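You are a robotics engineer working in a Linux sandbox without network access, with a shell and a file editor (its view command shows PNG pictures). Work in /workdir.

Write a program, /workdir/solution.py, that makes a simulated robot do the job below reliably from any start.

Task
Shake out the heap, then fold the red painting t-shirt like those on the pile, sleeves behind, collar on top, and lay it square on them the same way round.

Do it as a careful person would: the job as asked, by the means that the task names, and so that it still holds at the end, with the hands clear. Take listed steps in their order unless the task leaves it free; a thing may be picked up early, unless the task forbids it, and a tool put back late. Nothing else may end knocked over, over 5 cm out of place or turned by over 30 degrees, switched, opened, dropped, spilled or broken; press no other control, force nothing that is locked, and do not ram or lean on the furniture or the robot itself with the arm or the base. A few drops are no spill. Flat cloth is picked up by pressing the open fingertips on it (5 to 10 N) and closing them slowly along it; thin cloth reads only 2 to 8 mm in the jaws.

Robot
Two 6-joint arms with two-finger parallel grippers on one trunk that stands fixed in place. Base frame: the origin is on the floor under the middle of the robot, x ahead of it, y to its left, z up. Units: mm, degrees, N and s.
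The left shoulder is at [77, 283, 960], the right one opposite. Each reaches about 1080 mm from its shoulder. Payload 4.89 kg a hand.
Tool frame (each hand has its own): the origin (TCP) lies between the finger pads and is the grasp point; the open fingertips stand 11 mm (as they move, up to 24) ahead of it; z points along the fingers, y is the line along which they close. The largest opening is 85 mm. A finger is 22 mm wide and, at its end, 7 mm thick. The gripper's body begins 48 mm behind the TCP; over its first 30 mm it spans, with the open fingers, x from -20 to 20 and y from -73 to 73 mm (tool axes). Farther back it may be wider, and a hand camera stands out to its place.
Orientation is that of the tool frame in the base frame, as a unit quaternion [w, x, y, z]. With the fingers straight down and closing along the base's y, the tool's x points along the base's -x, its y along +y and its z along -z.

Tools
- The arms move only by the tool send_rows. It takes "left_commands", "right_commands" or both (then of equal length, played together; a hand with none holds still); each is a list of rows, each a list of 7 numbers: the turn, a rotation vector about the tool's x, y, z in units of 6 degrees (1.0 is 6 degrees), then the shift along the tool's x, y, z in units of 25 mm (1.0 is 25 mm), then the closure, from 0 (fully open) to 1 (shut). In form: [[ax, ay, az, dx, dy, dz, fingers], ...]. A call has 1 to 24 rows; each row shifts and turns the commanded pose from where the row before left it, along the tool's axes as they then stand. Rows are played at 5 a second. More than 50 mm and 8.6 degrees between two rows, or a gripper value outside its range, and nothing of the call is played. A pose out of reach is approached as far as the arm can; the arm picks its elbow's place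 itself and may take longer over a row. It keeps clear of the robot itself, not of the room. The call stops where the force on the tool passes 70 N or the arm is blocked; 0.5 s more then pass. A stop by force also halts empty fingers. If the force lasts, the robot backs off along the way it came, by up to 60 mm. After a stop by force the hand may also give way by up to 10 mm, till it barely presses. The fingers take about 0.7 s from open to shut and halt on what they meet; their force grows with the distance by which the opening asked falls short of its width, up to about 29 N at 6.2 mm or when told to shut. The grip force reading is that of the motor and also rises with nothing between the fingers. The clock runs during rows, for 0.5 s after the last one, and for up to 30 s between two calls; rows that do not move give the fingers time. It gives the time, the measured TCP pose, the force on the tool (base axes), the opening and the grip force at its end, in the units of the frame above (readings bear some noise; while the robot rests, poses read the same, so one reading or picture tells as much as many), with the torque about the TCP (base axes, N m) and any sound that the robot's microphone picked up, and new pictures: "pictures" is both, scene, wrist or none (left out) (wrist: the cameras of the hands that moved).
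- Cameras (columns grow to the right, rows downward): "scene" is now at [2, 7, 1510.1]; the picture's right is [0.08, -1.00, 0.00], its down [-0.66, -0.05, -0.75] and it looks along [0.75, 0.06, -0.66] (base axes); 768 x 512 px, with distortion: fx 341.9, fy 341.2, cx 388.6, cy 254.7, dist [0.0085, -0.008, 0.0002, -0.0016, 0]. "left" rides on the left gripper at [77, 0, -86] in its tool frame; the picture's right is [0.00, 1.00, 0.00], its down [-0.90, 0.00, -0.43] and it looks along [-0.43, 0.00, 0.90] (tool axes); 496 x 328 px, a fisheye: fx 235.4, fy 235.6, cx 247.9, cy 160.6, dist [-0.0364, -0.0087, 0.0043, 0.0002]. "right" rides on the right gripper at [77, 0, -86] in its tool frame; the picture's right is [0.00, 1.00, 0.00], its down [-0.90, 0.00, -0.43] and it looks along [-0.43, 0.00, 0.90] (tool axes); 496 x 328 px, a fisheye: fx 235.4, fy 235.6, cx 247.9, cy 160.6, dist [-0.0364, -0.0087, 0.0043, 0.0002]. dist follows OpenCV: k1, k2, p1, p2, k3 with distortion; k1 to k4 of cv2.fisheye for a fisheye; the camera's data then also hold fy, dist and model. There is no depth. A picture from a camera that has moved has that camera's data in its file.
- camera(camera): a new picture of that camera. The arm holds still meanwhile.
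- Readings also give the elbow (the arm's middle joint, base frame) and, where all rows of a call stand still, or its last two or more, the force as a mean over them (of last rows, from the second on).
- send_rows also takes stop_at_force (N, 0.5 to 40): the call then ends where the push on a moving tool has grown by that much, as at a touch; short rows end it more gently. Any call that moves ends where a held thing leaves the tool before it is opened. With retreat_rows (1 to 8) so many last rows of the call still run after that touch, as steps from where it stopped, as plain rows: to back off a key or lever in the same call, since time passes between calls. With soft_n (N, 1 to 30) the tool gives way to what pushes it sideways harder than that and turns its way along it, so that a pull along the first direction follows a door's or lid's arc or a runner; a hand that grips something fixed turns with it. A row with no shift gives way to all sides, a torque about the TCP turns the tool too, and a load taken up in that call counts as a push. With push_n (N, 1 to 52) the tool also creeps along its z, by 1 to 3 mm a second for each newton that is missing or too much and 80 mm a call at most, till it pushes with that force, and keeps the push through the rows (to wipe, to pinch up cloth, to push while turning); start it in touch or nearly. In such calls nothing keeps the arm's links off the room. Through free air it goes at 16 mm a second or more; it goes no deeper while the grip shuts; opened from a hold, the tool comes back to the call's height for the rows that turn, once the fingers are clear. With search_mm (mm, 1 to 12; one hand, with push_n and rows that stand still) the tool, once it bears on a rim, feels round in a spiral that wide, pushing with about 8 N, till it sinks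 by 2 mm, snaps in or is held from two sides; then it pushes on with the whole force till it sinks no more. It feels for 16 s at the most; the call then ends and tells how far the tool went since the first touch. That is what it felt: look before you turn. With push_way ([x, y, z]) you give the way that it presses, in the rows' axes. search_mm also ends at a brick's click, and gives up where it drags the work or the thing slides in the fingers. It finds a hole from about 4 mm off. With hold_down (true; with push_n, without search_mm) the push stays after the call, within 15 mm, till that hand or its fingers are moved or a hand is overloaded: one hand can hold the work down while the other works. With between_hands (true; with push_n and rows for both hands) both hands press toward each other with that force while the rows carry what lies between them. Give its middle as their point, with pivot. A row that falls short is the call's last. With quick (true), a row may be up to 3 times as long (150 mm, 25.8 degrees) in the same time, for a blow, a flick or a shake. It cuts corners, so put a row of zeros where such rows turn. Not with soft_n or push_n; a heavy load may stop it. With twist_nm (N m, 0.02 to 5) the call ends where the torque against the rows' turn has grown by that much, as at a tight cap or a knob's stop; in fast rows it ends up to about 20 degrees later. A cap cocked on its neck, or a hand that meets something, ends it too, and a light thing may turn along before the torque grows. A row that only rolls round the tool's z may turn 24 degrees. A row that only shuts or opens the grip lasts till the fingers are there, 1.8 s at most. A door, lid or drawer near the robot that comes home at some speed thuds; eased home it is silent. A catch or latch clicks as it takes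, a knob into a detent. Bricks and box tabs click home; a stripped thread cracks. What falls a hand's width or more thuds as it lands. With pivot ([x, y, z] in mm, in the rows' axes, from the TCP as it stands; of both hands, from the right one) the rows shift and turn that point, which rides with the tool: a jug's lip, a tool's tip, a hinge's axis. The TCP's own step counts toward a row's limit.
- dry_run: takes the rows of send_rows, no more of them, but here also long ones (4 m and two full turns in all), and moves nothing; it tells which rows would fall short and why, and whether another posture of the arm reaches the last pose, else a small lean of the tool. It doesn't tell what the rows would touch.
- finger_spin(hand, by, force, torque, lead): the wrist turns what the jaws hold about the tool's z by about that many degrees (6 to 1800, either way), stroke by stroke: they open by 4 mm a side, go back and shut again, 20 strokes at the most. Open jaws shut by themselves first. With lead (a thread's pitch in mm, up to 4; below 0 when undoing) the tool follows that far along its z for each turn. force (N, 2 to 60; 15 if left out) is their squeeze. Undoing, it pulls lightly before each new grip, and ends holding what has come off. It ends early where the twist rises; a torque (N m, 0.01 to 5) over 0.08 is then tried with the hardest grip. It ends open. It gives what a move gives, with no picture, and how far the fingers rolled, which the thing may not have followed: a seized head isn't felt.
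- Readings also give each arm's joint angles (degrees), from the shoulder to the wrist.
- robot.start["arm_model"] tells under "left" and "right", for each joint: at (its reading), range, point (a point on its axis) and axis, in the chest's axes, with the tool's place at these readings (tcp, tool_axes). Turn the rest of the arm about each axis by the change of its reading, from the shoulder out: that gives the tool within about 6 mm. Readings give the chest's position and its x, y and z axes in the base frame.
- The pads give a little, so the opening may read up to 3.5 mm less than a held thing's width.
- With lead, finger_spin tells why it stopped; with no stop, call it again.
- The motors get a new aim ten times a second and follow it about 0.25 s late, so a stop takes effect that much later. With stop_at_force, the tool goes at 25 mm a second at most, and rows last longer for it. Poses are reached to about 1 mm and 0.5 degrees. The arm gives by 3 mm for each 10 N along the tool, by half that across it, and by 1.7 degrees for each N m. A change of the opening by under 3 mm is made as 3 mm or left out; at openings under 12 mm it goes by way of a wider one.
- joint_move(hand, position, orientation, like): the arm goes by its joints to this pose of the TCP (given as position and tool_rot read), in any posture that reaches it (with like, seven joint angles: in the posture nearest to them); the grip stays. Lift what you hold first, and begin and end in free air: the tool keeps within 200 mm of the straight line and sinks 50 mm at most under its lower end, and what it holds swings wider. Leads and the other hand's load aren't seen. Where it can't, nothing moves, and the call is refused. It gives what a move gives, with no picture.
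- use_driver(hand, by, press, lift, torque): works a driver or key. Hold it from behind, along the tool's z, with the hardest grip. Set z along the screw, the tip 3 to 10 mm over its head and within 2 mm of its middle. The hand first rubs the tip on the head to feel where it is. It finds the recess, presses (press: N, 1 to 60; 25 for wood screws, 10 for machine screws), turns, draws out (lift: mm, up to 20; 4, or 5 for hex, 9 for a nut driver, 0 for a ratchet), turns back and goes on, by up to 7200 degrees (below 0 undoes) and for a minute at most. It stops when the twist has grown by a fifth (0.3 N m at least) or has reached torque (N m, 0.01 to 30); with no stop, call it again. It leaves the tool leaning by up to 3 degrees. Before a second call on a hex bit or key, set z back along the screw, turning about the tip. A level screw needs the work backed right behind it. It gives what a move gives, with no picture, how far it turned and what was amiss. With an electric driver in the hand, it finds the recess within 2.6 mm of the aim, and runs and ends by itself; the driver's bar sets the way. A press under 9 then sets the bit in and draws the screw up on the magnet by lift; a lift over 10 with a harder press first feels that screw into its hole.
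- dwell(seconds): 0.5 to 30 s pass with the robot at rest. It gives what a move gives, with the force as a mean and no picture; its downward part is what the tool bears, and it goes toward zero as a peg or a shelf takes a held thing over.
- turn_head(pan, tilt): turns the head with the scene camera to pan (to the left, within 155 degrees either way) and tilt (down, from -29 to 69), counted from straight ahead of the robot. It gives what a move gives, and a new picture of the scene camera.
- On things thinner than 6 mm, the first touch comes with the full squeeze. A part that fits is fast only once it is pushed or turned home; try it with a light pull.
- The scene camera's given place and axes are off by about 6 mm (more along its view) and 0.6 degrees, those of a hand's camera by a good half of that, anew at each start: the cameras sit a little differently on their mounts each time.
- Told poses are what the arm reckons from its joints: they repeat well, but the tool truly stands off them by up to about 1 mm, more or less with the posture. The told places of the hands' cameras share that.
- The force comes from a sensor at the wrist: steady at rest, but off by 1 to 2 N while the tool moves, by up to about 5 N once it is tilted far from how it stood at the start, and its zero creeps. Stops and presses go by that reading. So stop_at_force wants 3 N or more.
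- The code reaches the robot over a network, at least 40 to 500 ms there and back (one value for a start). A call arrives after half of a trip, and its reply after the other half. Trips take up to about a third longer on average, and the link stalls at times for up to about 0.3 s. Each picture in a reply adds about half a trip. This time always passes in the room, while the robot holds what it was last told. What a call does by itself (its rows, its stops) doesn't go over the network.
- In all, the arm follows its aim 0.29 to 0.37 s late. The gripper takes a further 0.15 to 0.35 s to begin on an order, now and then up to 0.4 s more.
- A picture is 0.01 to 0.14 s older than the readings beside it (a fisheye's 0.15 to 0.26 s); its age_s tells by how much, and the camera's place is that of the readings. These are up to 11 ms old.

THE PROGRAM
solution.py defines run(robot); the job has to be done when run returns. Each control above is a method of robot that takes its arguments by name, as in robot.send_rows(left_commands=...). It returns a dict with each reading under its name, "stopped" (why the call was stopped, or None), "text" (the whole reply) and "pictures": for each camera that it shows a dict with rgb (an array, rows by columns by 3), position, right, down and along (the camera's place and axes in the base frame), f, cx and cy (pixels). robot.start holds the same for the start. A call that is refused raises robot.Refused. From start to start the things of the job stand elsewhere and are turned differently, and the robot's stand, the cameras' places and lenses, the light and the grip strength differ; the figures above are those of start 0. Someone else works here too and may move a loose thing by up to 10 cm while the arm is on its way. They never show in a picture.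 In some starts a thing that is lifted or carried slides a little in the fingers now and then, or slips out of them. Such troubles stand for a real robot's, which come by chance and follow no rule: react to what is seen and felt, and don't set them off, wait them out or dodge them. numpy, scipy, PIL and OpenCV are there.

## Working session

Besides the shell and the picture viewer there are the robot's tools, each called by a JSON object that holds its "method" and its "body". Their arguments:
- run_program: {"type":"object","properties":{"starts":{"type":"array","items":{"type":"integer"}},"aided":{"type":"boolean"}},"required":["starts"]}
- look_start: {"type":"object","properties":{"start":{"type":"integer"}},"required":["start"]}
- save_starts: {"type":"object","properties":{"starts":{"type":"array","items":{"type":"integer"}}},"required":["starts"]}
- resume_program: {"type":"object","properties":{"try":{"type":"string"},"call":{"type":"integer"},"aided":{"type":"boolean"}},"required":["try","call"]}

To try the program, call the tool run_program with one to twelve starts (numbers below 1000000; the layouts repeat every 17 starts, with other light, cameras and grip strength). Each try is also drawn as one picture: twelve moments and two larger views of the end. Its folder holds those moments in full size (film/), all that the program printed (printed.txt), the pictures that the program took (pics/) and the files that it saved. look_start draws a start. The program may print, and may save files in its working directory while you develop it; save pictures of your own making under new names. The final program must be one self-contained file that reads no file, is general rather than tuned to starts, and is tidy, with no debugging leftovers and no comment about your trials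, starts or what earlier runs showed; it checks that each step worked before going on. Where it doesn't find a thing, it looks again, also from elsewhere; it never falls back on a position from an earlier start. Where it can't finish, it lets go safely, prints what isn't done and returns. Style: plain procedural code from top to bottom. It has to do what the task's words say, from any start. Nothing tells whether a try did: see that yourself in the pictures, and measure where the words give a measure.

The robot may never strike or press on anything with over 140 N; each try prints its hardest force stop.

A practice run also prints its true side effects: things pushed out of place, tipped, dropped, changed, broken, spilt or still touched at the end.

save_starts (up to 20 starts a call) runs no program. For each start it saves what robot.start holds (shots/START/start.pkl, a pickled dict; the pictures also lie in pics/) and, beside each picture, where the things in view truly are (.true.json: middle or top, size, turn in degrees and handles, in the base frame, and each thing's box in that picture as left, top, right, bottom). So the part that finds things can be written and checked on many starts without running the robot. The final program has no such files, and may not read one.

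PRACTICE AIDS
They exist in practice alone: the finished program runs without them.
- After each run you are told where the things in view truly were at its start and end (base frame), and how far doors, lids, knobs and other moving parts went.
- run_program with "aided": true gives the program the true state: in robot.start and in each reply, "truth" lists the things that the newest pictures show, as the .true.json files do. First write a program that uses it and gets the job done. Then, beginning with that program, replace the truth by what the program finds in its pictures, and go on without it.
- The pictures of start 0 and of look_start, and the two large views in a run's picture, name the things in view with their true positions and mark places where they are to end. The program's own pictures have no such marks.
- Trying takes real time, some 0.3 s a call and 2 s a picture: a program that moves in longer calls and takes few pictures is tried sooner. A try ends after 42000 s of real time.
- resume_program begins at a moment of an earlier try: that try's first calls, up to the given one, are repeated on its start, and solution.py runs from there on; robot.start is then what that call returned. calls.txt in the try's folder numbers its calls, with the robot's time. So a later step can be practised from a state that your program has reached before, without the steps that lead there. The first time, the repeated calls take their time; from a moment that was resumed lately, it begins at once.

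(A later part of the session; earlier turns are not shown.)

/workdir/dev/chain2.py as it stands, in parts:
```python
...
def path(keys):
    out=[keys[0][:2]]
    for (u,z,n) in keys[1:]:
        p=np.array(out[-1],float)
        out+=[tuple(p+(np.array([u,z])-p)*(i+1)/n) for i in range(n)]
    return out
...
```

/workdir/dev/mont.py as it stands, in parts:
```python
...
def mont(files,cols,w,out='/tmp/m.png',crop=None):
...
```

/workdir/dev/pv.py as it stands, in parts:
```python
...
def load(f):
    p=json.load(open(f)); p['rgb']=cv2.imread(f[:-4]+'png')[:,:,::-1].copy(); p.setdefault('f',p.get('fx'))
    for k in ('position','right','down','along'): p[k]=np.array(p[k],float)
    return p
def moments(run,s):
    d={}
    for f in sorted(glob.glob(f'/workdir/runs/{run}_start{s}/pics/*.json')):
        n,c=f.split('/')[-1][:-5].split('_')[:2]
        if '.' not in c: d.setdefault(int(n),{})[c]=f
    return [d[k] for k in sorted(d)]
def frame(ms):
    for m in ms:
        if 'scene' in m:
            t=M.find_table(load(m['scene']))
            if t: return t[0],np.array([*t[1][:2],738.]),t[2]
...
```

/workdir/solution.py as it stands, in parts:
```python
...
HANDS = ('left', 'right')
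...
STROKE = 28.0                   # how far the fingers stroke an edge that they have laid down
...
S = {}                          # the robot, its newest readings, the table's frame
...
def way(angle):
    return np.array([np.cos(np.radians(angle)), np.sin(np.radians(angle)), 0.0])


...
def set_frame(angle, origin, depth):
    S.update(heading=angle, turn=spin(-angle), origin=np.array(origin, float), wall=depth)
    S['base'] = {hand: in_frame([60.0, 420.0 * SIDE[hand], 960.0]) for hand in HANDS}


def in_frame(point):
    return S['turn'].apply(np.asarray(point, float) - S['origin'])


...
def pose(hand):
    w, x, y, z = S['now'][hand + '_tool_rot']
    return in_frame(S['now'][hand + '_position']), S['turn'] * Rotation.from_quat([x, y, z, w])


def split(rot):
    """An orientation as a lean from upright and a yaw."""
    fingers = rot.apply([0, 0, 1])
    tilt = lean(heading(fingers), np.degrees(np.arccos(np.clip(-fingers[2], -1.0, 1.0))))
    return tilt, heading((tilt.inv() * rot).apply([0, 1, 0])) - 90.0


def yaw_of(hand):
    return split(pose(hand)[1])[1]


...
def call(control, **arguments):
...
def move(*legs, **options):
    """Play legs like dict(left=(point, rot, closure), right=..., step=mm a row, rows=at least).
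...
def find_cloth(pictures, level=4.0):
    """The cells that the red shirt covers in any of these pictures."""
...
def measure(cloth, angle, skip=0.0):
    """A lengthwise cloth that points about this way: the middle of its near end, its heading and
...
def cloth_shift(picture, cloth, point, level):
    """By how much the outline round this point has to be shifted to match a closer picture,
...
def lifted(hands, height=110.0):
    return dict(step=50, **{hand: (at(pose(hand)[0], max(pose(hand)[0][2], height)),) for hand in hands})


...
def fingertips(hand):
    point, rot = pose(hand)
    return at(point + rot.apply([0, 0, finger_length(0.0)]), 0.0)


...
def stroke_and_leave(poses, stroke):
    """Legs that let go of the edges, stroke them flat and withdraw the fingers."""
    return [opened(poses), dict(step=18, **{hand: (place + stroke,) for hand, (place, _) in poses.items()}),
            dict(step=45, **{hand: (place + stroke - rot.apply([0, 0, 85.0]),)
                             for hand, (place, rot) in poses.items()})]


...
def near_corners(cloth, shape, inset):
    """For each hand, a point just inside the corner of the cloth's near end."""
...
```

```bash
cd /workdir/dev; cat fake.py; cat z_dev.py; cat mk.sh; cat ov.py
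```

```text
import pickle,json,sys,os,numpy as np,cv2
from scipy.spatial.transform import Rotation as Rot
exec(open('/workdir/dev/lib1.py').read().split("SIDE={'left'")[0].split('def init')[0]); SIDE={'left':1,'right':-1}
exec('def joints'+open('/workdir/dev/lib1.py').read().split('def joints')[1])
class Refused(Exception): pass
SH=np.array([(0,25),(60,0),(155,48),(271,134),(207,217),(172,206),(175,456)],float); SH=np.vstack([SH,SH[::-1]*[-1,1]])
def segdist(a,b,c,d):
    t=np.linspace(0,1,8)[:,None]; P=a+(b-a)*t; Q=c+(d-c)*t
    return np.linalg.norm(P[:,None]-Q[None],axis=2).min()
class Fake:
    Refused=Refused
    def __init__(s,n,G):
        s.G=G; s.n=n; s.start=pickle.load(open(f'/workdir/shots/{n%17}/start.pkl','rb'))
        s.tr=json.load(open(f'/workdir/shots/{n%17}/pics/000_scene.true.json'))['things']+json.load(open(f'/workdir/shots/{n%17}/pics/000_left.true.json'))['things']
        s.r=dict(s.start); s.r['text']=''; s.poly=None; s.cmd={}; s.minarm=1e9; s.bad=[]; s.last={}; s.rays={}; s.minshelf=1e9
    def world(s,released):
        G=s.G; tag=G['D']['tag']; way=G['way']; S=G['S']
        L,R=G['pose']('left')[0],G['pose']('right')[0]
        def put(o,a,pts): return np.array([o+way(a)*x+way(a+90)*y for x,y in pts])[:,:2]
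        if S['wall']>5000: return
        if s.poly is None:
            o=[x for x in s.tr if x['name'].startswith('red paint')][0]; c=G['in_frame'](o['centre']); k=G['in_frame'](o['own_corners'][2]); a=G['heading'](k-c)
            s.poly=put(c,a,[(70,-35),(125,-35),(125,35),(70,35),(40,100),(-60,95),(-90,0),(-60,-95),(40,-100)])
            ps=[x for x in s.tr if x['name'].startswith('folded')]
            if ps: o=max(ps,key=lambda x:x['centre'][2]); s.pile=(G['in_frame'](o['centre']),o['yaw']+90+np.degrees(S['turn'].as_rotvec()[2]))
            else: s.pile=(np.array([170+s.n%17*3,640+(s.n%3)*40,0.]),[-22,22][s.n%2])
            K={0:(218,736,8),1:(219,734,14),2:(205,728,8),4:(158,672,3),5:(231,762,26),6:(188,628,12),7:(203,729,-1),8:(213,747,10),9:(180,685,-18),10:(205,651,-18),11:(209,655,-25),13:(215,674,-5),14:(175,647,5)}.get(s.n%17)
            if K: s.pile=(np.array([K[0],K[1],0.]),K[2])
        if released:
            P={h:G['in_frame'](p) for h,p in s.rel.items()}
            if tag=='rope':
                e=P['left']; st=np.array([425,e[1]+np.sqrt(600**2-(425-e[0])**2),0]); s.poly=put(e,G['heading'](st-e),[(-10,0),(200,60),(380,50),(550,0),(380,-50),(200,-60)])
            if tag in('diag','sleeves','flat'):
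                m=(P['left']+P['right'])/2; a=G['heading'](P['left']-P['right'])-90; s.m,s.a=m,a
                if tag=='diag': s.poly=put(m,a,[(0,-225),(170,-195),(325,25),(260,85),(205,65),(0,235)])
                if tag=='sleeves': s.poly=put(m,a,[(0,-230),(50,-190),(280,-215),(352,120),(70,172),(60,215),(0,230)])
                if tag=='flat': s.poly=put(m,a,[(d*1.04-455,np.clip(b,-275,275)) for b,d in SH]); s.lim=[-275,275]; s.hl=[-999,999]
            if tag[:-1] in('sleeve','hem') and tag[-1] in 'LR':
                i=int(tag[-1]=='L'); (s.lim if tag[0]=='s' else s.hl)[i]=105*(1 if i else -1)
                s.poly=put(s.m,s.a,[(d*1.04-455,np.clip(b,*(s.lim if d<300 else s.hl))) for b,d in SH])
            if tag=='half':
                m=sum(P.values())/len(P); s.poly=put(m,s.a,[(50,105),(50,-105),(-190,-105),(-190,105)])
            if tag in('clear','rope'): s.on=False
            if tag=='clear': s.poly=put(P['left'],0,[(70,-35),(125,-35),(125,35),(70,35),(40,100),(-60,95),(-90,0),(-60,-95),(40,-100)])
            if tag=='laid': s.poly=put(sum(P.values())/2,s.pile[1],[(-25,105),(-25,-105),(215,-105),(215,105)]); s.on=True
    def shove(s,p,R):
        G=s.G; way=G['way']; p=G['in_frame'](p); R=G['S']['turn']*R
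        if G['D']['tag'] not in('fetch','return') or p[2]>22: return
        c,a=s.pile; yaw=G['split'](R)[1]; k=round((G['heading'](c-p)-a)/90); half=122 if k%2==0 else 113
        if (c-p)@way(a+90*k)<half+2:
            na=a+(yaw-a+45)%90-45; nc=G['at'](p,0)+way(na+90*k)*half
            if getattr(s,'on',0): s.poly=(G['spin'](na-a).apply(np.c_[s.poly,np.zeros(len(s.poly))]-G['at'](c,0))+nc)[:,:2]
            s.pile=(nc,na)
    def render(s,h):
        G=s.G; pic=dict(s.start['pictures'][h])
        if h=='scene': return pic
        p=np.array(s.r[h+'_position']); q=s.r[h+'_tool_rot']; R=Rot.from_quat([*q[1:],q[0]])
        pic.update(position=p+R.apply([77,0,-86]),right=R.apply([0,1,0]),down=R.apply([-0.9026,0,-0.4305]),along=R.apply([-0.4305,0,0.9026]))
        if h not in s.rays:
            uv=np.stack(np.meshgrid(np.arange(496.),np.arange(328.)),-1).reshape(-1,1,2); K=np.array([[pic['f'],0,pic['cx']],[0,pic['fy'],pic['cy']],[0,0,1]])
            s.rays[h]=cv2.fisheye.undistortPoints(uv,K,np.array(pic['dist'][:4],float)).reshape(328,496,2)
        xy=s.rays[h]; A=G['S']['turn'].apply(np.array([pic['right'],pic['down'],pic['along']])); d=xy[...,:1]*A[0]+xy[...,1:]*A[1]+A[2]; o=G['in_frame'](pic['position'])
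        tex=np.zeros((1100,1700,3),np.uint8)+120; tex[200:1000,200:1500]=(200,175,125)
        def px(P): return np.round(np.asarray(P)[:,1::-1]+200).astype(np.int32)
        def samp(t,z):
            P=o+d*((z-o[2])/np.minimum(d[...,2:],-0.01)); return cv2.remap(t,(P[...,1]+200).astype(np.float32),(P[...,0]+200).astype(np.float32),cv2.INTER_LINEAR)
        end=getattr(s,'on',0)
        t2=np.zeros_like(tex); c,a=s.pile; way=G['way']
        cv2.fillPoly(t2,[px([c+way(a)*x+way(a+90)*y for x,y in((113,105),(113,-105),(-113,-105),(-113,105))])],(100,165,110))
        cv2.ellipse(t2,tuple(px([c+way(a)*113])[0].tolist()),(60,60),-a,180,360,(80,135,90),12)
        cv2.fillPoly(t2 if end else tex,[px(s.poly)],(175,75,65))
        im=samp(tex,5); i2=samp(t2,59 if end else 34); m=i2.max(2)>60; im[m]=i2[m]
        g=s.r[h+'_finger_gap']; x=int(20+g*1.0)
        for sg in (-1,1): cv2.fillPoly(im,[np.array([(248+sg*x,205),(248+sg*(x+25),205),(248+sg*(x+130),328),(248+sg*(x-10),328)])],(40,40,40))
        pic['rgb']=im; return pic
    def rep(s,dt,cams=(),released=False,stopped=None):
        s.r['time_s']=round(s.r['time_s']+dt+0.8,1); s.G['S']['now'].update(s.r); s.world(released)
        s.r['pictures']={c:s.render(c) for c in cams}; s.r['stopped']=stopped
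        return dict(s.r)
    def send_rows(s,left_commands=None,right_commands=None,quick=False,pictures='none',push_n=None,stop_at_force=None,**k):
        cm={h:r for h,r in (('left',left_commands),('right',right_commands)) if r}; n=len(next(iter(cm.values()))); G=s.G
        assert all(1<=len(r)<=24 and len(r)==n for r in cm.values())
        st={}; s.rel={}; stopped=None
        for h in SIDE:
            q=s.r[h+'_tool_rot']; st[h]=[np.array(s.r[h+'_position']),Rot.from_quat([*q[1:],q[0]])]
            if h in cm and h in s.cmd: st[h][0]=s.cmd.pop(h)
        for i in range(n):
            for h,rows in cm.items():
                r=rows[i]; p,R=st[h]; m=3 if quick else 1
                if np.linalg.norm(r[3:6])*25>50*m or np.linalg.norm(r[:3])*6>8.6*m or not 0<=r[6]<=1: raise Refused(str(r))
                p=p+R.apply(np.array(r[3:6])*25); R=R*Rot.from_rotvec(np.radians(np.array(r[:3])*6)); st[h]=[p,R]
                j=joints(h,p,R); tag=G['D']['tag']
                if h=='left': s.shove(p,R)
                pf=G['in_frame'](p); w=G['in_frame'](p-R.apply([0,0,242]))
                if G['distance'](h,w)<(285 if pf[2]<70 else 240): s.bad.append((tag,h,'near',round(G['distance'](h,w)),pf.round().tolist()))
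                if j is None or j[2]<5 or j[2]>160 or abs(j[5])>170 or j[1]>110 or j[1]<-90 or abs(j[0])>165 or not 12<j[4]<168: s.bad.append((tag,h,G['in_frame'](p).round().tolist(),None if j is None else j.round().tolist()))
                elif h in s.last and np.abs(j-s.last[h]).max()>42: s.bad.append((tag,h,'jump',(j-s.last[h]).round().tolist()))
                if j is not None: s.last[h]=j
                if s.r[h+'_finger_gap']<6 and r[6]<0.9 and tag not in('start',): s.rel[h]=p
                s.r[h+'_finger_gap']=max(3,85*(1-r[6]))
            B={h:G['arm_balls'](h,G['in_frame'](st[h][0]),G['S']['turn']*st[h][1]) for h in SIDE}
            for h,b in B.items():
                if b is not None:
                    room=np.linalg.norm(np.minimum(b[:,:3]-G['SHELF'],0),axis=1)-b[:,3]
                    if room.min()<s.minshelf and G['D']['n']>1: s.minshelf=room.min(); s.shelftag=(G['D']['tag'],h,int(room.argmin()),(b[room.argmin(),:3]-G['SHELF']).round().tolist())
            if B['left'] is not None and B['right'] is not None:
                a,b=B['left'],B['right']; d=(np.linalg.norm(a[:,None,:3]-b[None,:,:3],axis=2)-a[:,None,3]-b[None,:,3]).min()
                if d<s.minarm: s.minarm=d; s.armtag=(G['D']['tag'],G['D']['n'],i,[int(v) for v in np.unravel_index((np.linalg.norm(a[:,None,:3]-b[None,:,:3],axis=2)-a[:,None,3]-b[None,:,3]).argmin(),(10,10))],[G['in_frame'](st[h][0]).round().tolist() for h in SIDE])
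            if stop_at_force and G['in_frame'](st['left'][0])[2]<(24+41 if np.linalg.norm((G['in_frame'](st['left'][0])-s.pile[0])[:2])<120 else 27): stopped='force'; break
        for h in cm:
            p,R=st[h]; q=R.as_quat(); s.r[h+'_position']=p.tolist(); s.r[h+'_tool_rot']=[q[3],*q[:3]]
            z=G['in_frame'](p)[2]; s.r[h+'_force']=[0,0,7.0 if z<45 or (z<95 and G['D']['tag'] in('clear','heap')) else 0.0]
            if push_n: s.cmd[h]=p+R.apply([0,0,2])
        return s.rep(0.2*n+(2 if push_n else 0),{'none':[],'wrist':list(cm),'both':list(cm)+['scene'],'scene':['scene']}[pictures],bool(s.rel),stopped)
    def camera(s,camera): return s.rep(-0.5,[camera])
    def turn_head(s,**k): return s.rep(0.5,['scene'])
    def dwell(s,seconds): return s.rep(seconds)
if __name__=='__main__':
    for n in [int(a) for a in sys.argv[1:]] or range(17):
        G={}; exec(open('/workdir/solution.py').read(),G); G['D']['fake']=True
        os.makedirs(f'/tmp/f/x_start{n}',exist_ok=True); os.chdir(f'/tmp/f/x_start{n}')
        r=Fake(n,G); print(n,end=' '); G['run'](r)
        print('    t',r.r['time_s'],'calls',G['D']['n'],'arms',round(r.minarm),r.armtag,'shelf',round(r.minshelf),r.shelftag,'bad',len(r.bad),r.bad[:3]); os.system(r"grep -h '^place\|^fetch\|^return\|^back\|TROUBLE\|Error' log.txt | sed 's/np.float64//g;s/array//g' | cut -c1-70 | tr '\n' '|'; echo")

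# ---- development hooks
import os,time,pickle,traceback
D={'n':0,'tag':'start'}
FULL=[(235,100),(225,215),(190,215),(130,165),(60,92),(12,25)]
NEAR=[(240,90),(230,180),(195,182),(130,148),(60,86),(12,24)]
OPT=dict(fold=7.0,longer=7.0,arch=102.0,draw_short=14.0,reach=1040.,draw_stroke=30.0,draw_path=NEAR,sleeve_d=128.,sleeve_in=19.,force=None,deadline=8000,lenient=False)
class Stop(Exception): pass
def dev_log(*a):
    print(*a,file=D['log'],flush=True)
def dev_truth(name='red painting'):
    t=S['now'].get('truth') or []
    return [o for o in t if o['name'].startswith(name)]
def dev_reply(control,arguments,r):
    D['n']+=1; now=S['now']
    extra=[l for l in r['text'].split('\n') if l and not l.startswith(('left_','right_','chest','head pan','time_s','left joints','right joints'))]
    rows=len(arguments.get('left_commands') or arguments.get('right_commands') or [])
    dev_log(f"#{D['n']} {D['tag']} {control[:4]}{rows}{'P' if 'push_n' in arguments else ''} real {time.time()-D['t0']:.0f} sim {now['time_s']}",*[f"{h[0]}:{np.round(pose(h)[0]).astype(int).tolist()} g{now[h+'_finger_gap']} f{now[h+'_grasp_force']} F{np.round(now[h+'_force']).astype(int).tolist()}" for h in HANDS],'STOP '+str(r['stopped']) if r['stopped'] else '',' | '.join(extra)[:200])
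    if r.get('pictures'):
        for o in dev_truth():
            dev_log('   T',[np.round(in_frame(k)).astype(int).tolist() for k in o['own_corners']],'neck',np.round(in_frame(o['neck'])).astype(int).tolist(),'open',o['lies_open'],'top',o['top_z']-738)
        if D['tag'] in('fetch','draw','laid','return','fin','clear'):
            for o in dev_truth('folded'): dev_log('   P',in_frame(o['centre']).round(),round(o['yaw']+90+np.degrees(S['turn'].as_rotvec()[2])))
        if not D.get('fake'): pickle.dump(dict(r,frame=(-np.degrees(S['turn'].as_rotvec()[2]),S['origin'],S['wall'])),open(f"k{D['n']:03d}_{D['tag']}.pkl",'wb'))
def dev_mark(tag):
    if D.get('attempt') and (time.time()-D['t0']>OPT['deadline'] or D.get('forced') and tag=='sleeveR'): raise Stop()
    D['tag']=tag
def dev_guard(hand,p,q,need):
    if length(p-q)>1 or need>45: dev_log('   guard',hand,p.round(),(q-p).round(),'lean',need)
def dev_cloth(pictures,level,cloth): D['cloth']=cloth
def dev_check(name,tip,angle,idx):
    o=dev_truth()
    if o and not D.get('fake'):
        K=[in_frame(k) for k in o[0]['own_corners']]; d=[length((k-tip)[:2]) for k in K]
        dev_log('check',name,tip.round(),round(angle),'dist',np.round(d))
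    return tip,angle
def dev_shape(name,origin,angle,size,slices):
    dev_log('shape',name,origin.round()[:2],round(angle,1),'len',round(size),'\n     L',slices[::2,1].round().astype(int).tolist(),'\n     R',slices[::2,2].round().astype(int).tolist())
def dev_force(where):
    if OPT['force']==where:
        OPT['force']=None; D['forced']=True; raise Trouble('forced at '+where)
def dev_attempt(n):
    D['attempt']=n
    if OPT['lenient']: S['last']=True
def dev_final(cloth,pile,picture):
    D['tag']='fin'
    m,a,l,w=rectangle(points(cloth)); d=m-pile[0]
    s='final off %.0f %.0f turn %.0f size %.0f x %.0f fill %.2f green %d'%(d@way(pile[1]),d@way(pile[1]+90),wrap(a-pile[1]),l,w,cloth.sum()*CELL**2/l/w,pile_showing(picture,cloth))
    dev_log(s); print(s)
    call('camera',camera='scene')
real_run=run
def run(robot):
    D['log']=open('log.txt','w'); D['t0']=time.time(); D['start']=int(os.getcwd().split('start')[-1])
    OPT.update(VARIANTS.get(D['start'],{})); dev_log(OPT)
    try: real_run(robot)
    except Stop: print('dev deadline in',D['tag'])
    except Exception:
        dev_log(traceback.format_exc()); print(D['tag'],traceback.format_exc().strip().split('\n')[-1][:200])
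#!/bin/bash
cd /workdir/dev; cat "$@" > /workdir/solution.py; python3 -m py_compile /workdir/solution.py; date
# usage: ov.py run cols width level spec starts...   spec: comma list of tag.i[:cam] or call numbers ; ortho top views in table frame
import sys,glob,pickle,cv2,numpy as np,re,mont
from cam import project
def files(run,s): return sorted(glob.glob(f'/workdir/runs/{run}_start{s}/k*.pkl'))
def top(r,level,cam=None,box=(-60,600,-20,600),res=1.5,centre=None):
    a,o,w=r['frame']; c,s_=np.cos(np.radians(a)),np.sin(np.radians(a))
    xs=np.arange(box[1],box[0],-res); ys=np.arange(box[3],box[2],-res); X,Y=np.meshgrid(xs,ys,indexing='ij')
    P=np.stack([o[0]+c*X-s_*Y,o[1]+s_*X+c*Y,np.full_like(X,738.+level)],-1)
    best=None
    for h,pic in r['pictures'].items():
        if (cam and h!=cam) or (not cam and h=='scene'): continue
        uv=project(pic,P).astype(np.float32); im=cv2.remap(pic['rgb'],uv[...,0],uv[...,1],cv2.INTER_CUBIC)
        d=np.linalg.norm(P-pic['position'],axis=-1)+1e4*((uv[...,1]>215)&(h!='scene')|(uv[...,1]<0)|(uv[...,0]<0))
        if best is None: best,bd=im,d
        else: m=d<bd; best[m]=im[m]; bd=np.minimum(bd,d)
    return best
def pick(run,s,sp):
    fs=files(run,s)
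    if sp.isdigit(): f=[x for x in fs if int(x.split('/k')[-1][:3])==int(sp)]; return f[0] if f else None
    t,i=(sp.split('.')+['0'])[:2]; f=[x for x in fs if x.endswith(f'_{t}.pkl')]
    try: return f[int(i)]
    except IndexError: return None
def label(im,t):
    cv2.putText(im,t,(4,14),0,0.5,(0,0,0),3); cv2.putText(im,t,(4,14),0,0.5,(0,255,255),1); return im
if __name__=='__main__':
    a=sys.argv[1:]; box=(-60,620,-40,600)
    if a[0].startswith('b='): box=[int(v) for v in a.pop(0)[2:].split(',')]
    run,cols,w,level,spec=a[:5]; starts=a[5:] or [re.search(r'start(\d+)',f).group(1) for f in sorted(glob.glob(f'/workdir/runs/{run}_start*'))]
    ims=[]
    for s in starts:
        for sp in spec.split(','):
            t=sp.split(':'); f=pick(run,s,t[0])
            im=top(pickle.load(open(f,'rb')),float(level),t[1] if len(t)>1 else None,box) if f else None
            if im is None: im=np.zeros((box[1]-box[0],box[3]-box[2],3),np.uint8)
            im=cv2.resize(im[:,:,::-1],(int(w),int(int(w)*im.shape[0]/im.shape[1])),interpolation=cv2.INTER_AREA)
            ims.append(label(im,f'{s} {sp}'))
    mont.mont(ims,int(cols),int(w))
```

```bash
cd /workdir/dev; ls ../runs/024_start315/film; python3 - <<'E'
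import json,glob,numpy as np,sys,cv2
sys.path.insert(0,'/workdir'); import solution as M, pv, mont
ms=pv.moments('024','315'); fr=pv.frame(ms); print(fr,len(ms))
ims=[]
for n in ('088','089','095'):
    for c in ('left','right'):
        im=cv2.imread(f'/workdir/runs/024_start315/pics/{n}_{c}.png'); cv2.putText(im,n+c,(5,20),0,0.7,(0,255,255),2); ims.append(im)
mont.mont(ims,2,800)
print(open('/workdir/runs/024_start315/pics/089_left.json').read())
E
```

```text
00_0s.png
01_12s.png
02_29s.png
03_43s.png
04_63s.png
05_81s.png
06_101s.png
07_123s.png
08_149s.png
09_167s.png
10_200s.png
11_231s.png
(np.float64(-0.75), array([ 234.49779338, -388.2605787 ,  738.        ]), np.float64(785.2162938284904)) 28
{"position": [461.2, 68.4, 949.3], "right": [0.9997, 0.0259, 0.0019], "down": [0.0202, -0.8237, 0.5667], "along": [0.0162, -0.5665, -0.824], "f": 235.4, "cx": 247.9, "cy": 160.6, "fy": 235.6, "dist": [-0.0364, -0.0087, 0.0043, 0.0002], "model": "fisheye", "age_s": 0.21}
```

View /tmp/m.png

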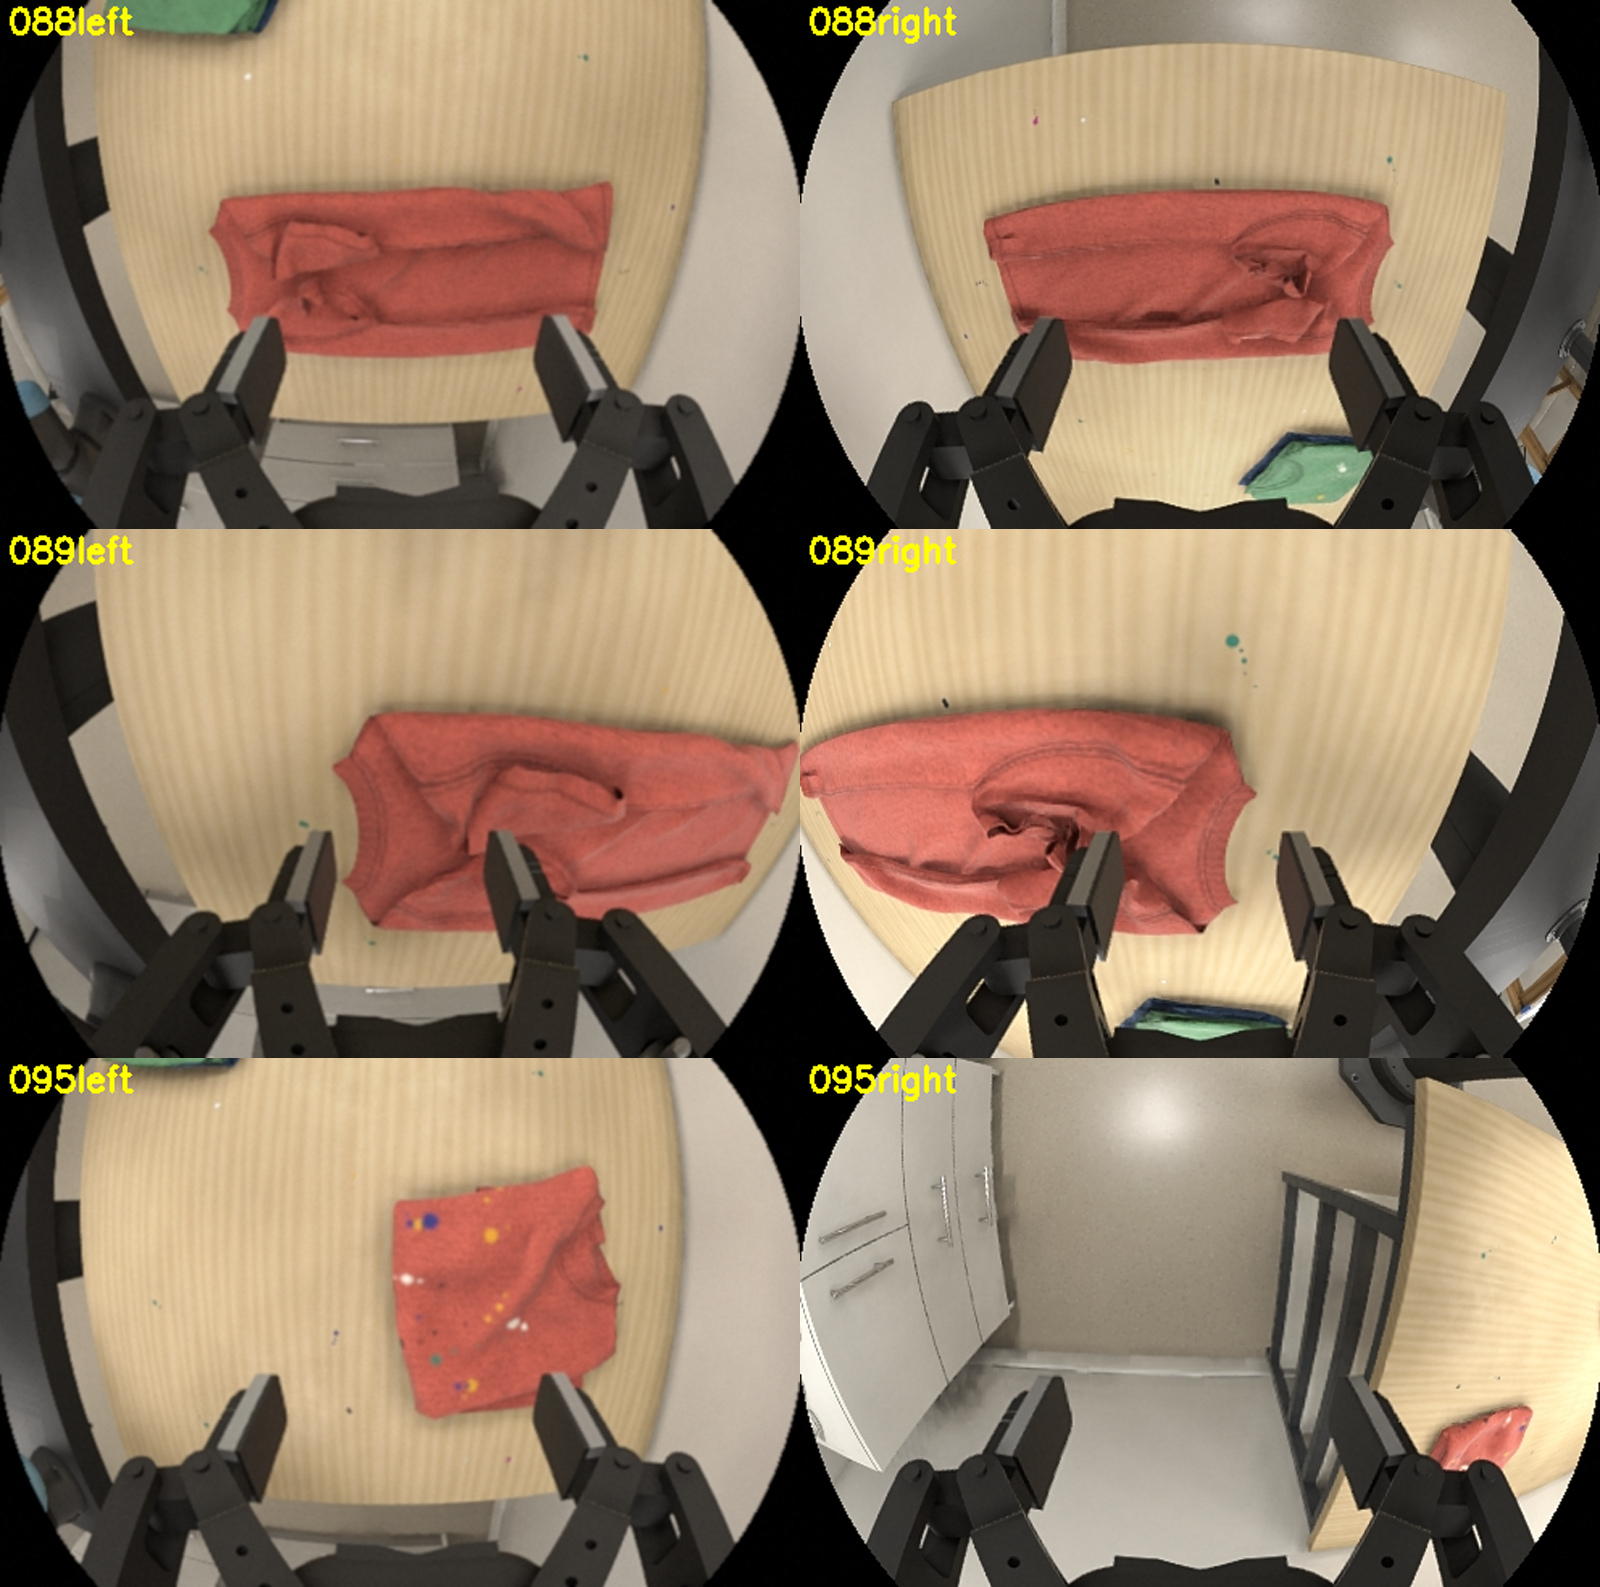

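```bash
cd /workdir/dev; cat sol_023.py > /workdir/solution.py; cat >> /workdir/solution.py <<'E'


def run(robot):
    import pickle
    S.update(robot=robot, now=dict(robot.start), last=False, closure={hand: 1.0 for hand in HANDS})
    set_frame(-0.75, [234.5, -388.26, 738.0], 785.0)
    def show(tag):
        print(tag, S['now']['time_s'], *[(h, pose(h)[0].round().tolist(), fingertips(h).round().tolist(), pose(h)[1].apply([0,0,1]).round(2).tolist(), round(yaw_of(h)), S['now'][h + '_finger_gap'], S['now'][h+'_force']) for h in HANDS])
        pics = {c: call('camera', camera=c)['pictures'][c] for c in ('left', 'right', 'scene')}
        pickle.dump(dict(pictures=pics, frame=(-0.75, S['origin'], 785.0)), open('k_%s.pkl' % tag, 'wb'))
    print(robot.start['text'])
    show('a')
    finals = {h: pose(h) for h in HANDS}
    legs = stroke_and_leave(finals, way(0.0) * STROKE)
    for i, leg in enumerate(legs):
        move(leg); show('b%d' % i)
    move(lifted(HANDS, 200.0)); show('c')
E
python3 -m py_compile /workdir/solution.py
```

```text
(no output)
```

{"method": "resume_program", "body": {"try": "024_start315", "call": 69, "aided": true}}

```text
start 315: the program ran to its end; ended at 196 s after 19 calls; force stops 0; side effects: none; picture: runs/025_start315/film.png
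truly, at the start (base frame, mm): red painting t-shirt middle [638.0, -222.0, 775.0], its own corners (two of the hem, then the upper outer ends) [[575.0, -235.0, 741.0], [633.0, -198.0, 741.0], [740.0, -252.0, 741.0], [655.0, -264.0, 741.0]], the middle of its top edge [650.0, -246.0, 816.0], 17% lying open; thumb nut middle [795.0, 35.0, 1413.0], turned 90.0 degrees; folded painting t-shirt middle [435.0, 280.0, 771.0], turned -108.0 degrees
truly, at the end (base frame, mm): red painting t-shirt middle [804.0, -121.0, 753.0], its own corners (two of the hem, then the upper outer ends) [[893.0, -92.0, 750.0], [893.0, -186.0, 750.0], [827.0, -102.0, 745.0], [776.0, -10.0, 752.0]], the middle of its top edge [927.0, -88.0, 742.0], 29% lying open
time_s: 183.3
left_position: [871.7, -22.7, 793.7]
left_tool_rot: [0.096, 0.694, 0.712, -0.048]
left_force: [-1.3, -0.4, -0.1]
left_torque: [-0.12, -0.16, 0.04]
left_finger_gap: 2.3
left_grasp_force: 28.5
left_joint angles: [17.7, 69.1, 0.0, 34.8, 111.4, 80.1, -70.2]
left_elbow: [435.9, 293.0, 1112.1]
right_position: [899.3, -211.0, 791.4]
right_tool_rot: [-0.053, 0.712, -0.696, -0.07]
right_force: [-1.1, 1.0, 0.8]
right_torque: [0.07, -0.04, -0.02]
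right_finger_gap: 4.4
right_grasp_force: 29.0
right_joint angles: [2.2, 63.0, 0.0, 45.0, 106.8, 80.0, -89.2]
right_elbow: [438.1, -397.9, 1153.0]
left joints allow a turn about the tool's z of: [100.0, -240.0]
right joints allow a turn about the tool's z of: [260.0, -80.0]
chest position: [0.1, -0.0, 960.2]
chest axes: [[1.0, 0.0001, 0.0001], [-0.0001, 1.0, 0.0], [-0.0001, 0.0, 1.0]]
head pan, tilt: [-16.5, 45.8]
a 183.3 ('left', [632.0, 374.0, 56.0], [634.0, 369.0, 0.0], [0.07, -0.2, -0.98], -88, 2.3, [-1.3, -0.4, -0.1]) ('right', [662.0, 186.0, 53.0], [662.0, 190.0, 0.0], [-0.03, 0.17, -0.98], -268, 4.4, [-1.1, 1.0, 0.8])
b0 186.2 ('left', [632.0, 374.0, 56.0], [634.0, 369.0, 0.0], [0.07, -0.2, -0.98], -88, 36.3, [-1.4, 0.9, -0.2]) ('right', [662.0, 186.0, 54.0], [662.0, 190.0, 0.0], [-0.03, 0.17, -0.98], -268, 36.3, [-0.1, -0.1, 0.3])
b1 188.8 ('left', [660.0, 374.0, 55.0], [662.0, 368.0, 0.0], [0.11, -0.22, -0.97], -89, 36.3, [-0.1, 1.5, -1.0]) ('right', [689.0, 186.0, 53.0], [689.0, 190.0, 0.0], [-0.03, 0.17, -0.98], -268, 36.3, [0.2, -0.6, 0.2])
b2 191.5 ('left', [654.0, 392.0, 139.0], [657.0, 386.0, 0.0], [0.11, -0.22, -0.97], -89, 36.3, [-0.6, 0.5, -0.4]) ('right', [694.0, 171.0, 137.0], [693.0, 176.0, 0.0], [-0.03, 0.17, -0.98], -268, 36.3, [0.1, -0.6, 0.5])
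c 194.1 ('left', [654.0, 392.0, 201.0], [658.0, 386.0, 0.0], [0.16, -0.24, -0.96], -89, 36.3, [-0.8, 1.4, 0.0]) ('right', [694.0, 172.0, 200.0], [694.0, 177.0, 0.0], [0.01, 0.18, -0.98], -268, 36.3, [-0.2, -1.0, -0.4])
```

```bash
cd /workdir/dev; python3 - <<'E'
import pickle,cv2,mont,numpy as np
ims=[]
for t in ('a','b0','b1','b2','c'):
    r=pickle.load(open(f'/workdir/runs/025_start315/k_{t}.pkl','rb'))
    for c in ('left','right','scene'):
        im=r['pictures'][c]['rgb'][:,:,::-1].copy()
        if c=='scene': im=cv2.resize(im[120:340,200:530],(496,328),interpolation=cv2.INTER_CUBIC)
        cv2.putText(im,t+c,(5,20),0,0.7,(0,255,255),2); ims.append(im)
mont.mont(ims,3,560)
E
```

```text
(no output)
```

View /tmp/m.png

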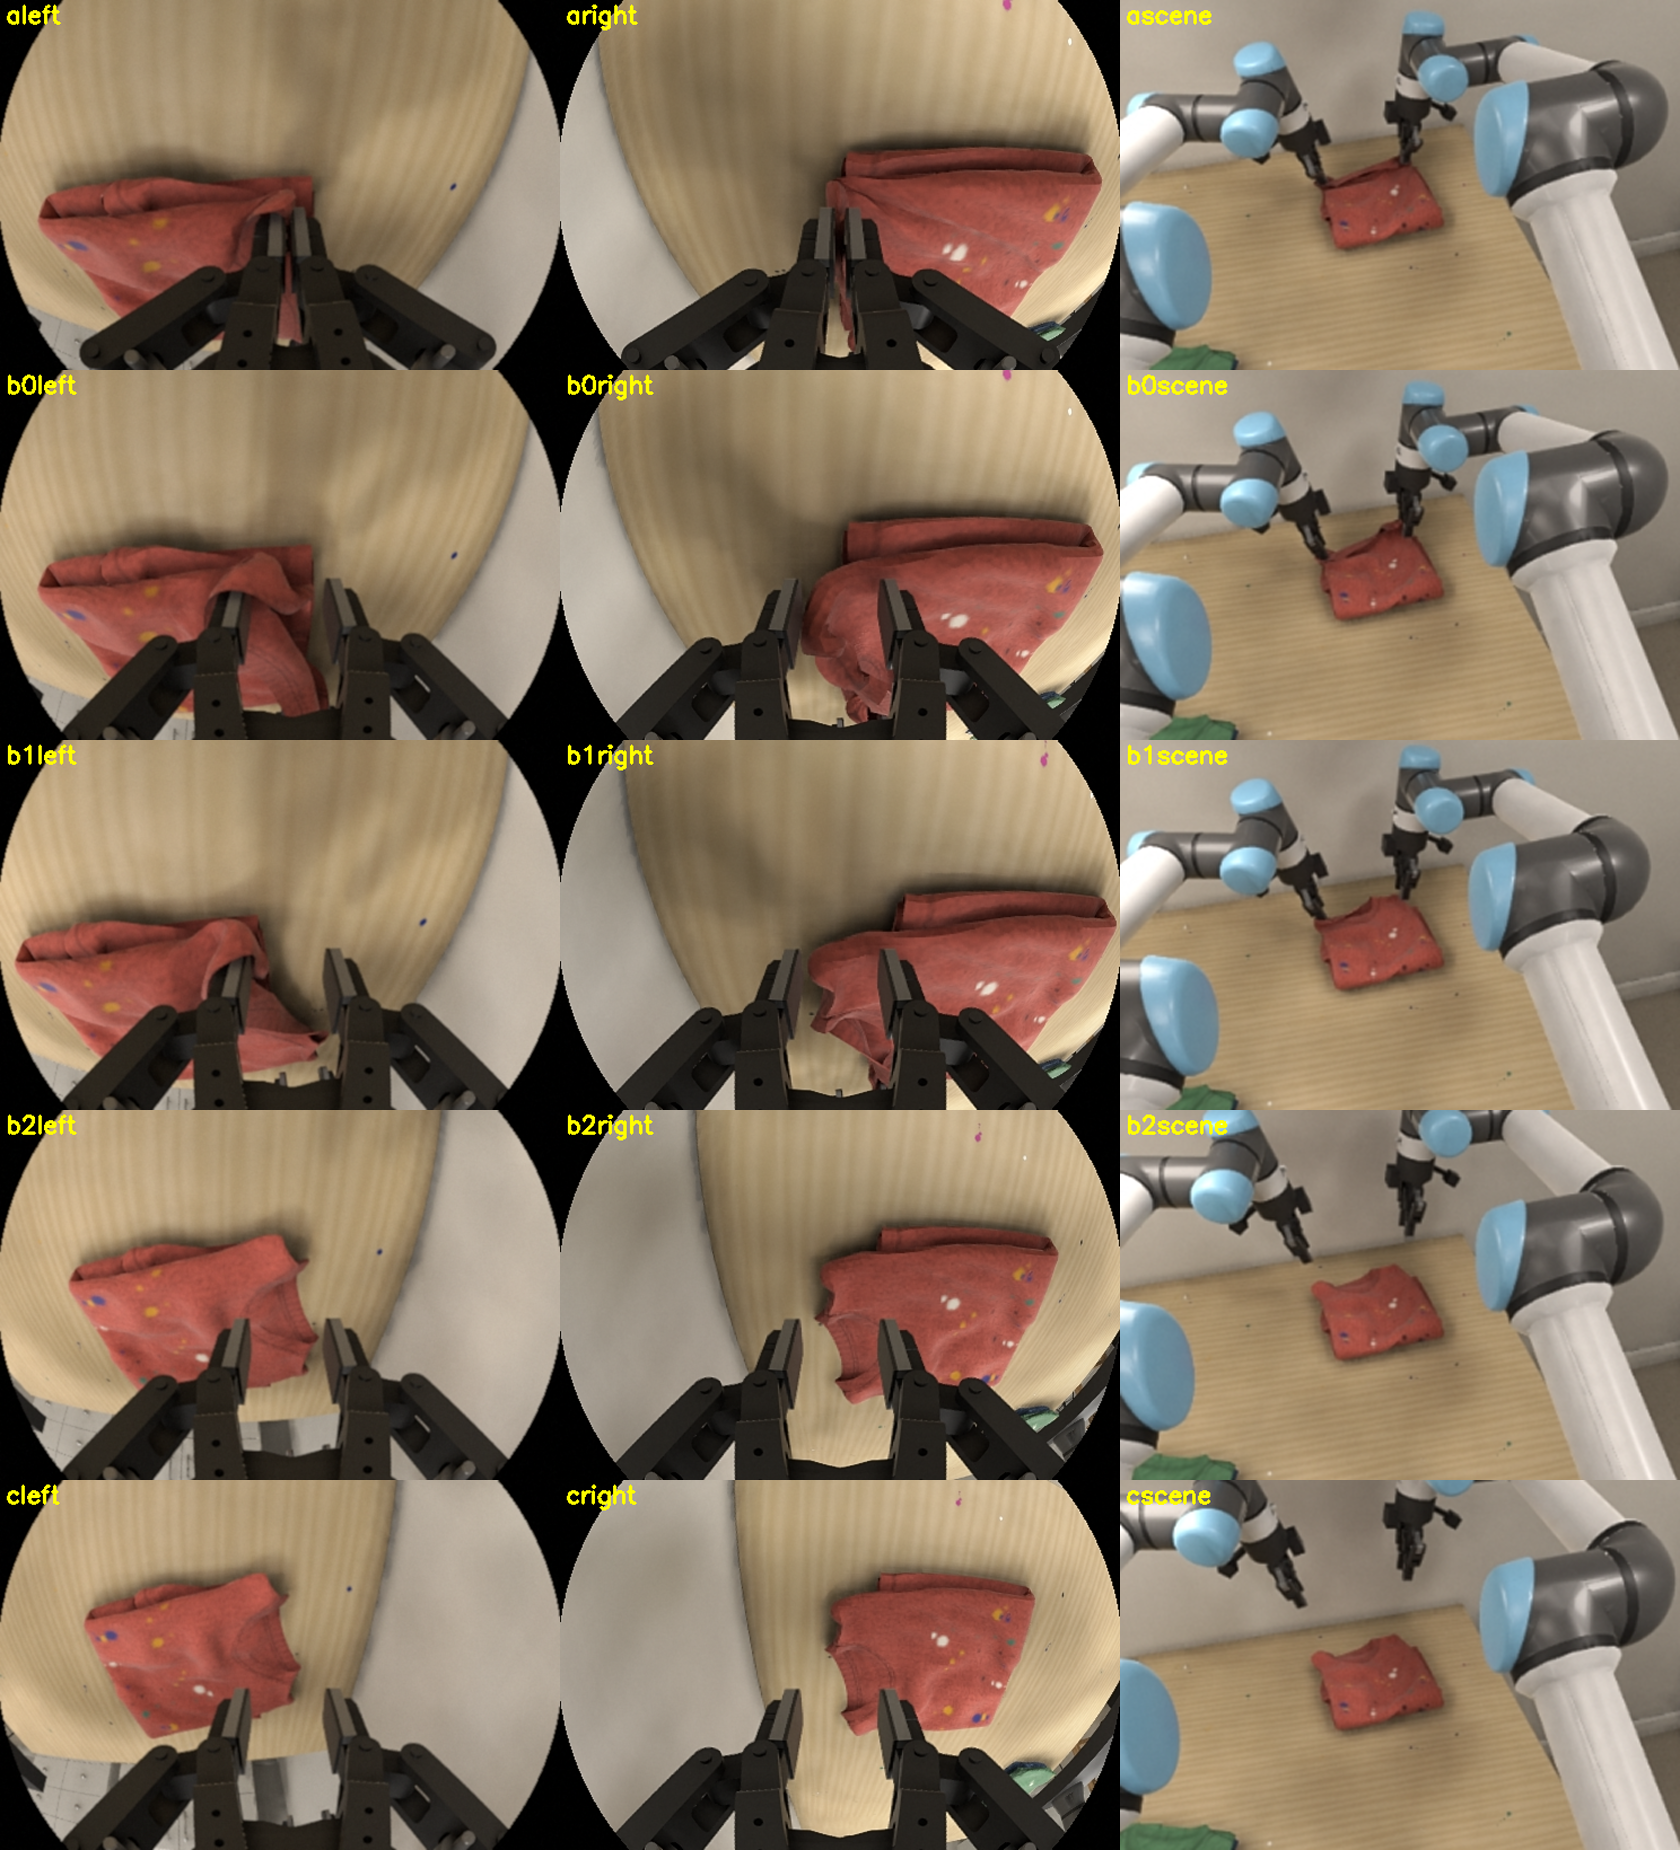

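```bash
cd /workdir/dev; cp sol_023.py ../solution.py; cat > t_315.py <<'E'
import sys,numpy as np,cv2
sys.path.insert(0,'/workdir'); import solution as M, pv, mont
from solution import *
run,s=sys.argv[1:3]
ms=pv.moments(run,s); fr=pv.frame(ms); set_frame(*fr)
i=int(sys.argv[3])
pics=[pv.load(ms[i][h]) for h in HANDS]
cloth=find_cloth(pics,8.); shape=measure(cloth,0.)
print(shape[:3]); print(shape[3][:8].round())
g=near_corners(cloth,shape,18.); print(g,{h:((p-shape[0])@way(shape[1]),(p-shape[0])@way(shape[1]+90)) for h,p in g.items()})
for h in HANDS:
    p=pv.load(ms[i+1][h]); print(h,cloth_shift(p,cloth,g[h],10.))
E
python3 t_315.py 024 315 -8; python3 - <<'E'
import sys; sys.path.insert(0,'/workdir/dev'); import pv
print([list(m.values())[0].split('/')[-1][:3] for m in pv.moments('024','315')])
E
```

```text
(array([186.32337859, 256.53576954,   0.        ]), np.float64(2.1335589519899387), np.float64(479.5022497746273))
[[  15.   93.  -99.]
 [  25.  110. -102.]
 [  35.  114. -102.]
 [  45.  114. -104.]
 [  55.  114. -105.]
 [  65.  113. -107.]
 [  75.  115. -108.]
 [  85.  114. -110.]]
{'left': array([223.62584682, 349.59825061,   0.        ]), 'right': array([213.74882405, 175.03727825,   0.        ])} {'left': (np.float64(40.74123392021557), np.float64(91.60923194858128)), 'right': (np.float64(24.372323806633382), np.float64(-82.46301578874753))}
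left (array([-4.,  2.,  0.]), np.float32(0.73046017))
right (array([2., 0., 0.]), np.float32(0.6486486))
['000', '001', '003', '010', '012', '013', '025', '026', '035', '036', '045', '046', '056', '058', '064', '066', '072', '074', '080', '081', '088', '089', '095', '097', '100', '102', '109', '114']
```

```bash
cd /workdir/dev; ls ../runs | sed 's/_start.*//' | uniq -c | tail -12; cat > t_skew.py <<'E'
import sys,glob,re,numpy as np,cv2,pickle
sys.path.insert(0,'/workdir'); import solution as M, pv, mont
from solution import *
out=[]
for run in sys.argv[1:]:
  for d in sorted(glob.glob(f'/workdir/runs/{run}_start*')):
    s=d.split('start')[-1]
    ms=pv.moments(run,s); fr=pv.frame(ms)
    if fr is None: continue
    set_frame(*fr)
    # the strip: the survey whose cloth is long and narrow, followed by a two-handed hover and a peer
    for i in range(len(ms)-3,8,-1):
        if 'right' not in ms[i] or 'left' not in ms[i]: continue
        pics=[pv.load(ms[i][h]) for h in HANDS]
        z=[in_frame(p['position'])[2] for p in pics]
        if min(z)<380 or max(z)>410 or abs(in_frame(pics[0]['position'])[1]-in_frame(pics[1]['position'])[1])>480: continue
        try: cloth=find_cloth(pics,8.); sh=measure(cloth,-10.)
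        except Exception: continue
        if sh[2]>420 and np.median(sh[3][:,1]-sh[3][:,2])<260: break
    else: print(run,s,'no strip'); continue
    hov={h:pv.load(ms[i+1][h]) for h in HANDS}
    p=pv.load(ms[i+2]['left']); packet=find_cloth([p],16.)
    out.append(dict(run=run,s=s,fr=fr,strip=cloth,shape=sh,packet=packet,pic=p,hov=hov,last=pv.load([m for m in ms if 'left' in m][-1]['left'])))
pickle.dump(out,open('skew.pkl','wb')); print(len(out))
E
python3 t_skew.py 020 021 022 023 024
```

```text
      1 010
     12 011
     12 012
     12 013
     12 014
     12 015
     12 020
     12 021
     12 022
     12 023
     12 024
      1 025
020 127 no strip
020 132 no strip
020 149 no strip
021 166 no strip
021 183 no strip
021 200 no strip
022 217 no strip
022 234 no strip
022 251 no strip
022 268 no strip
023 302 no strip
024 319 no strip
48
```

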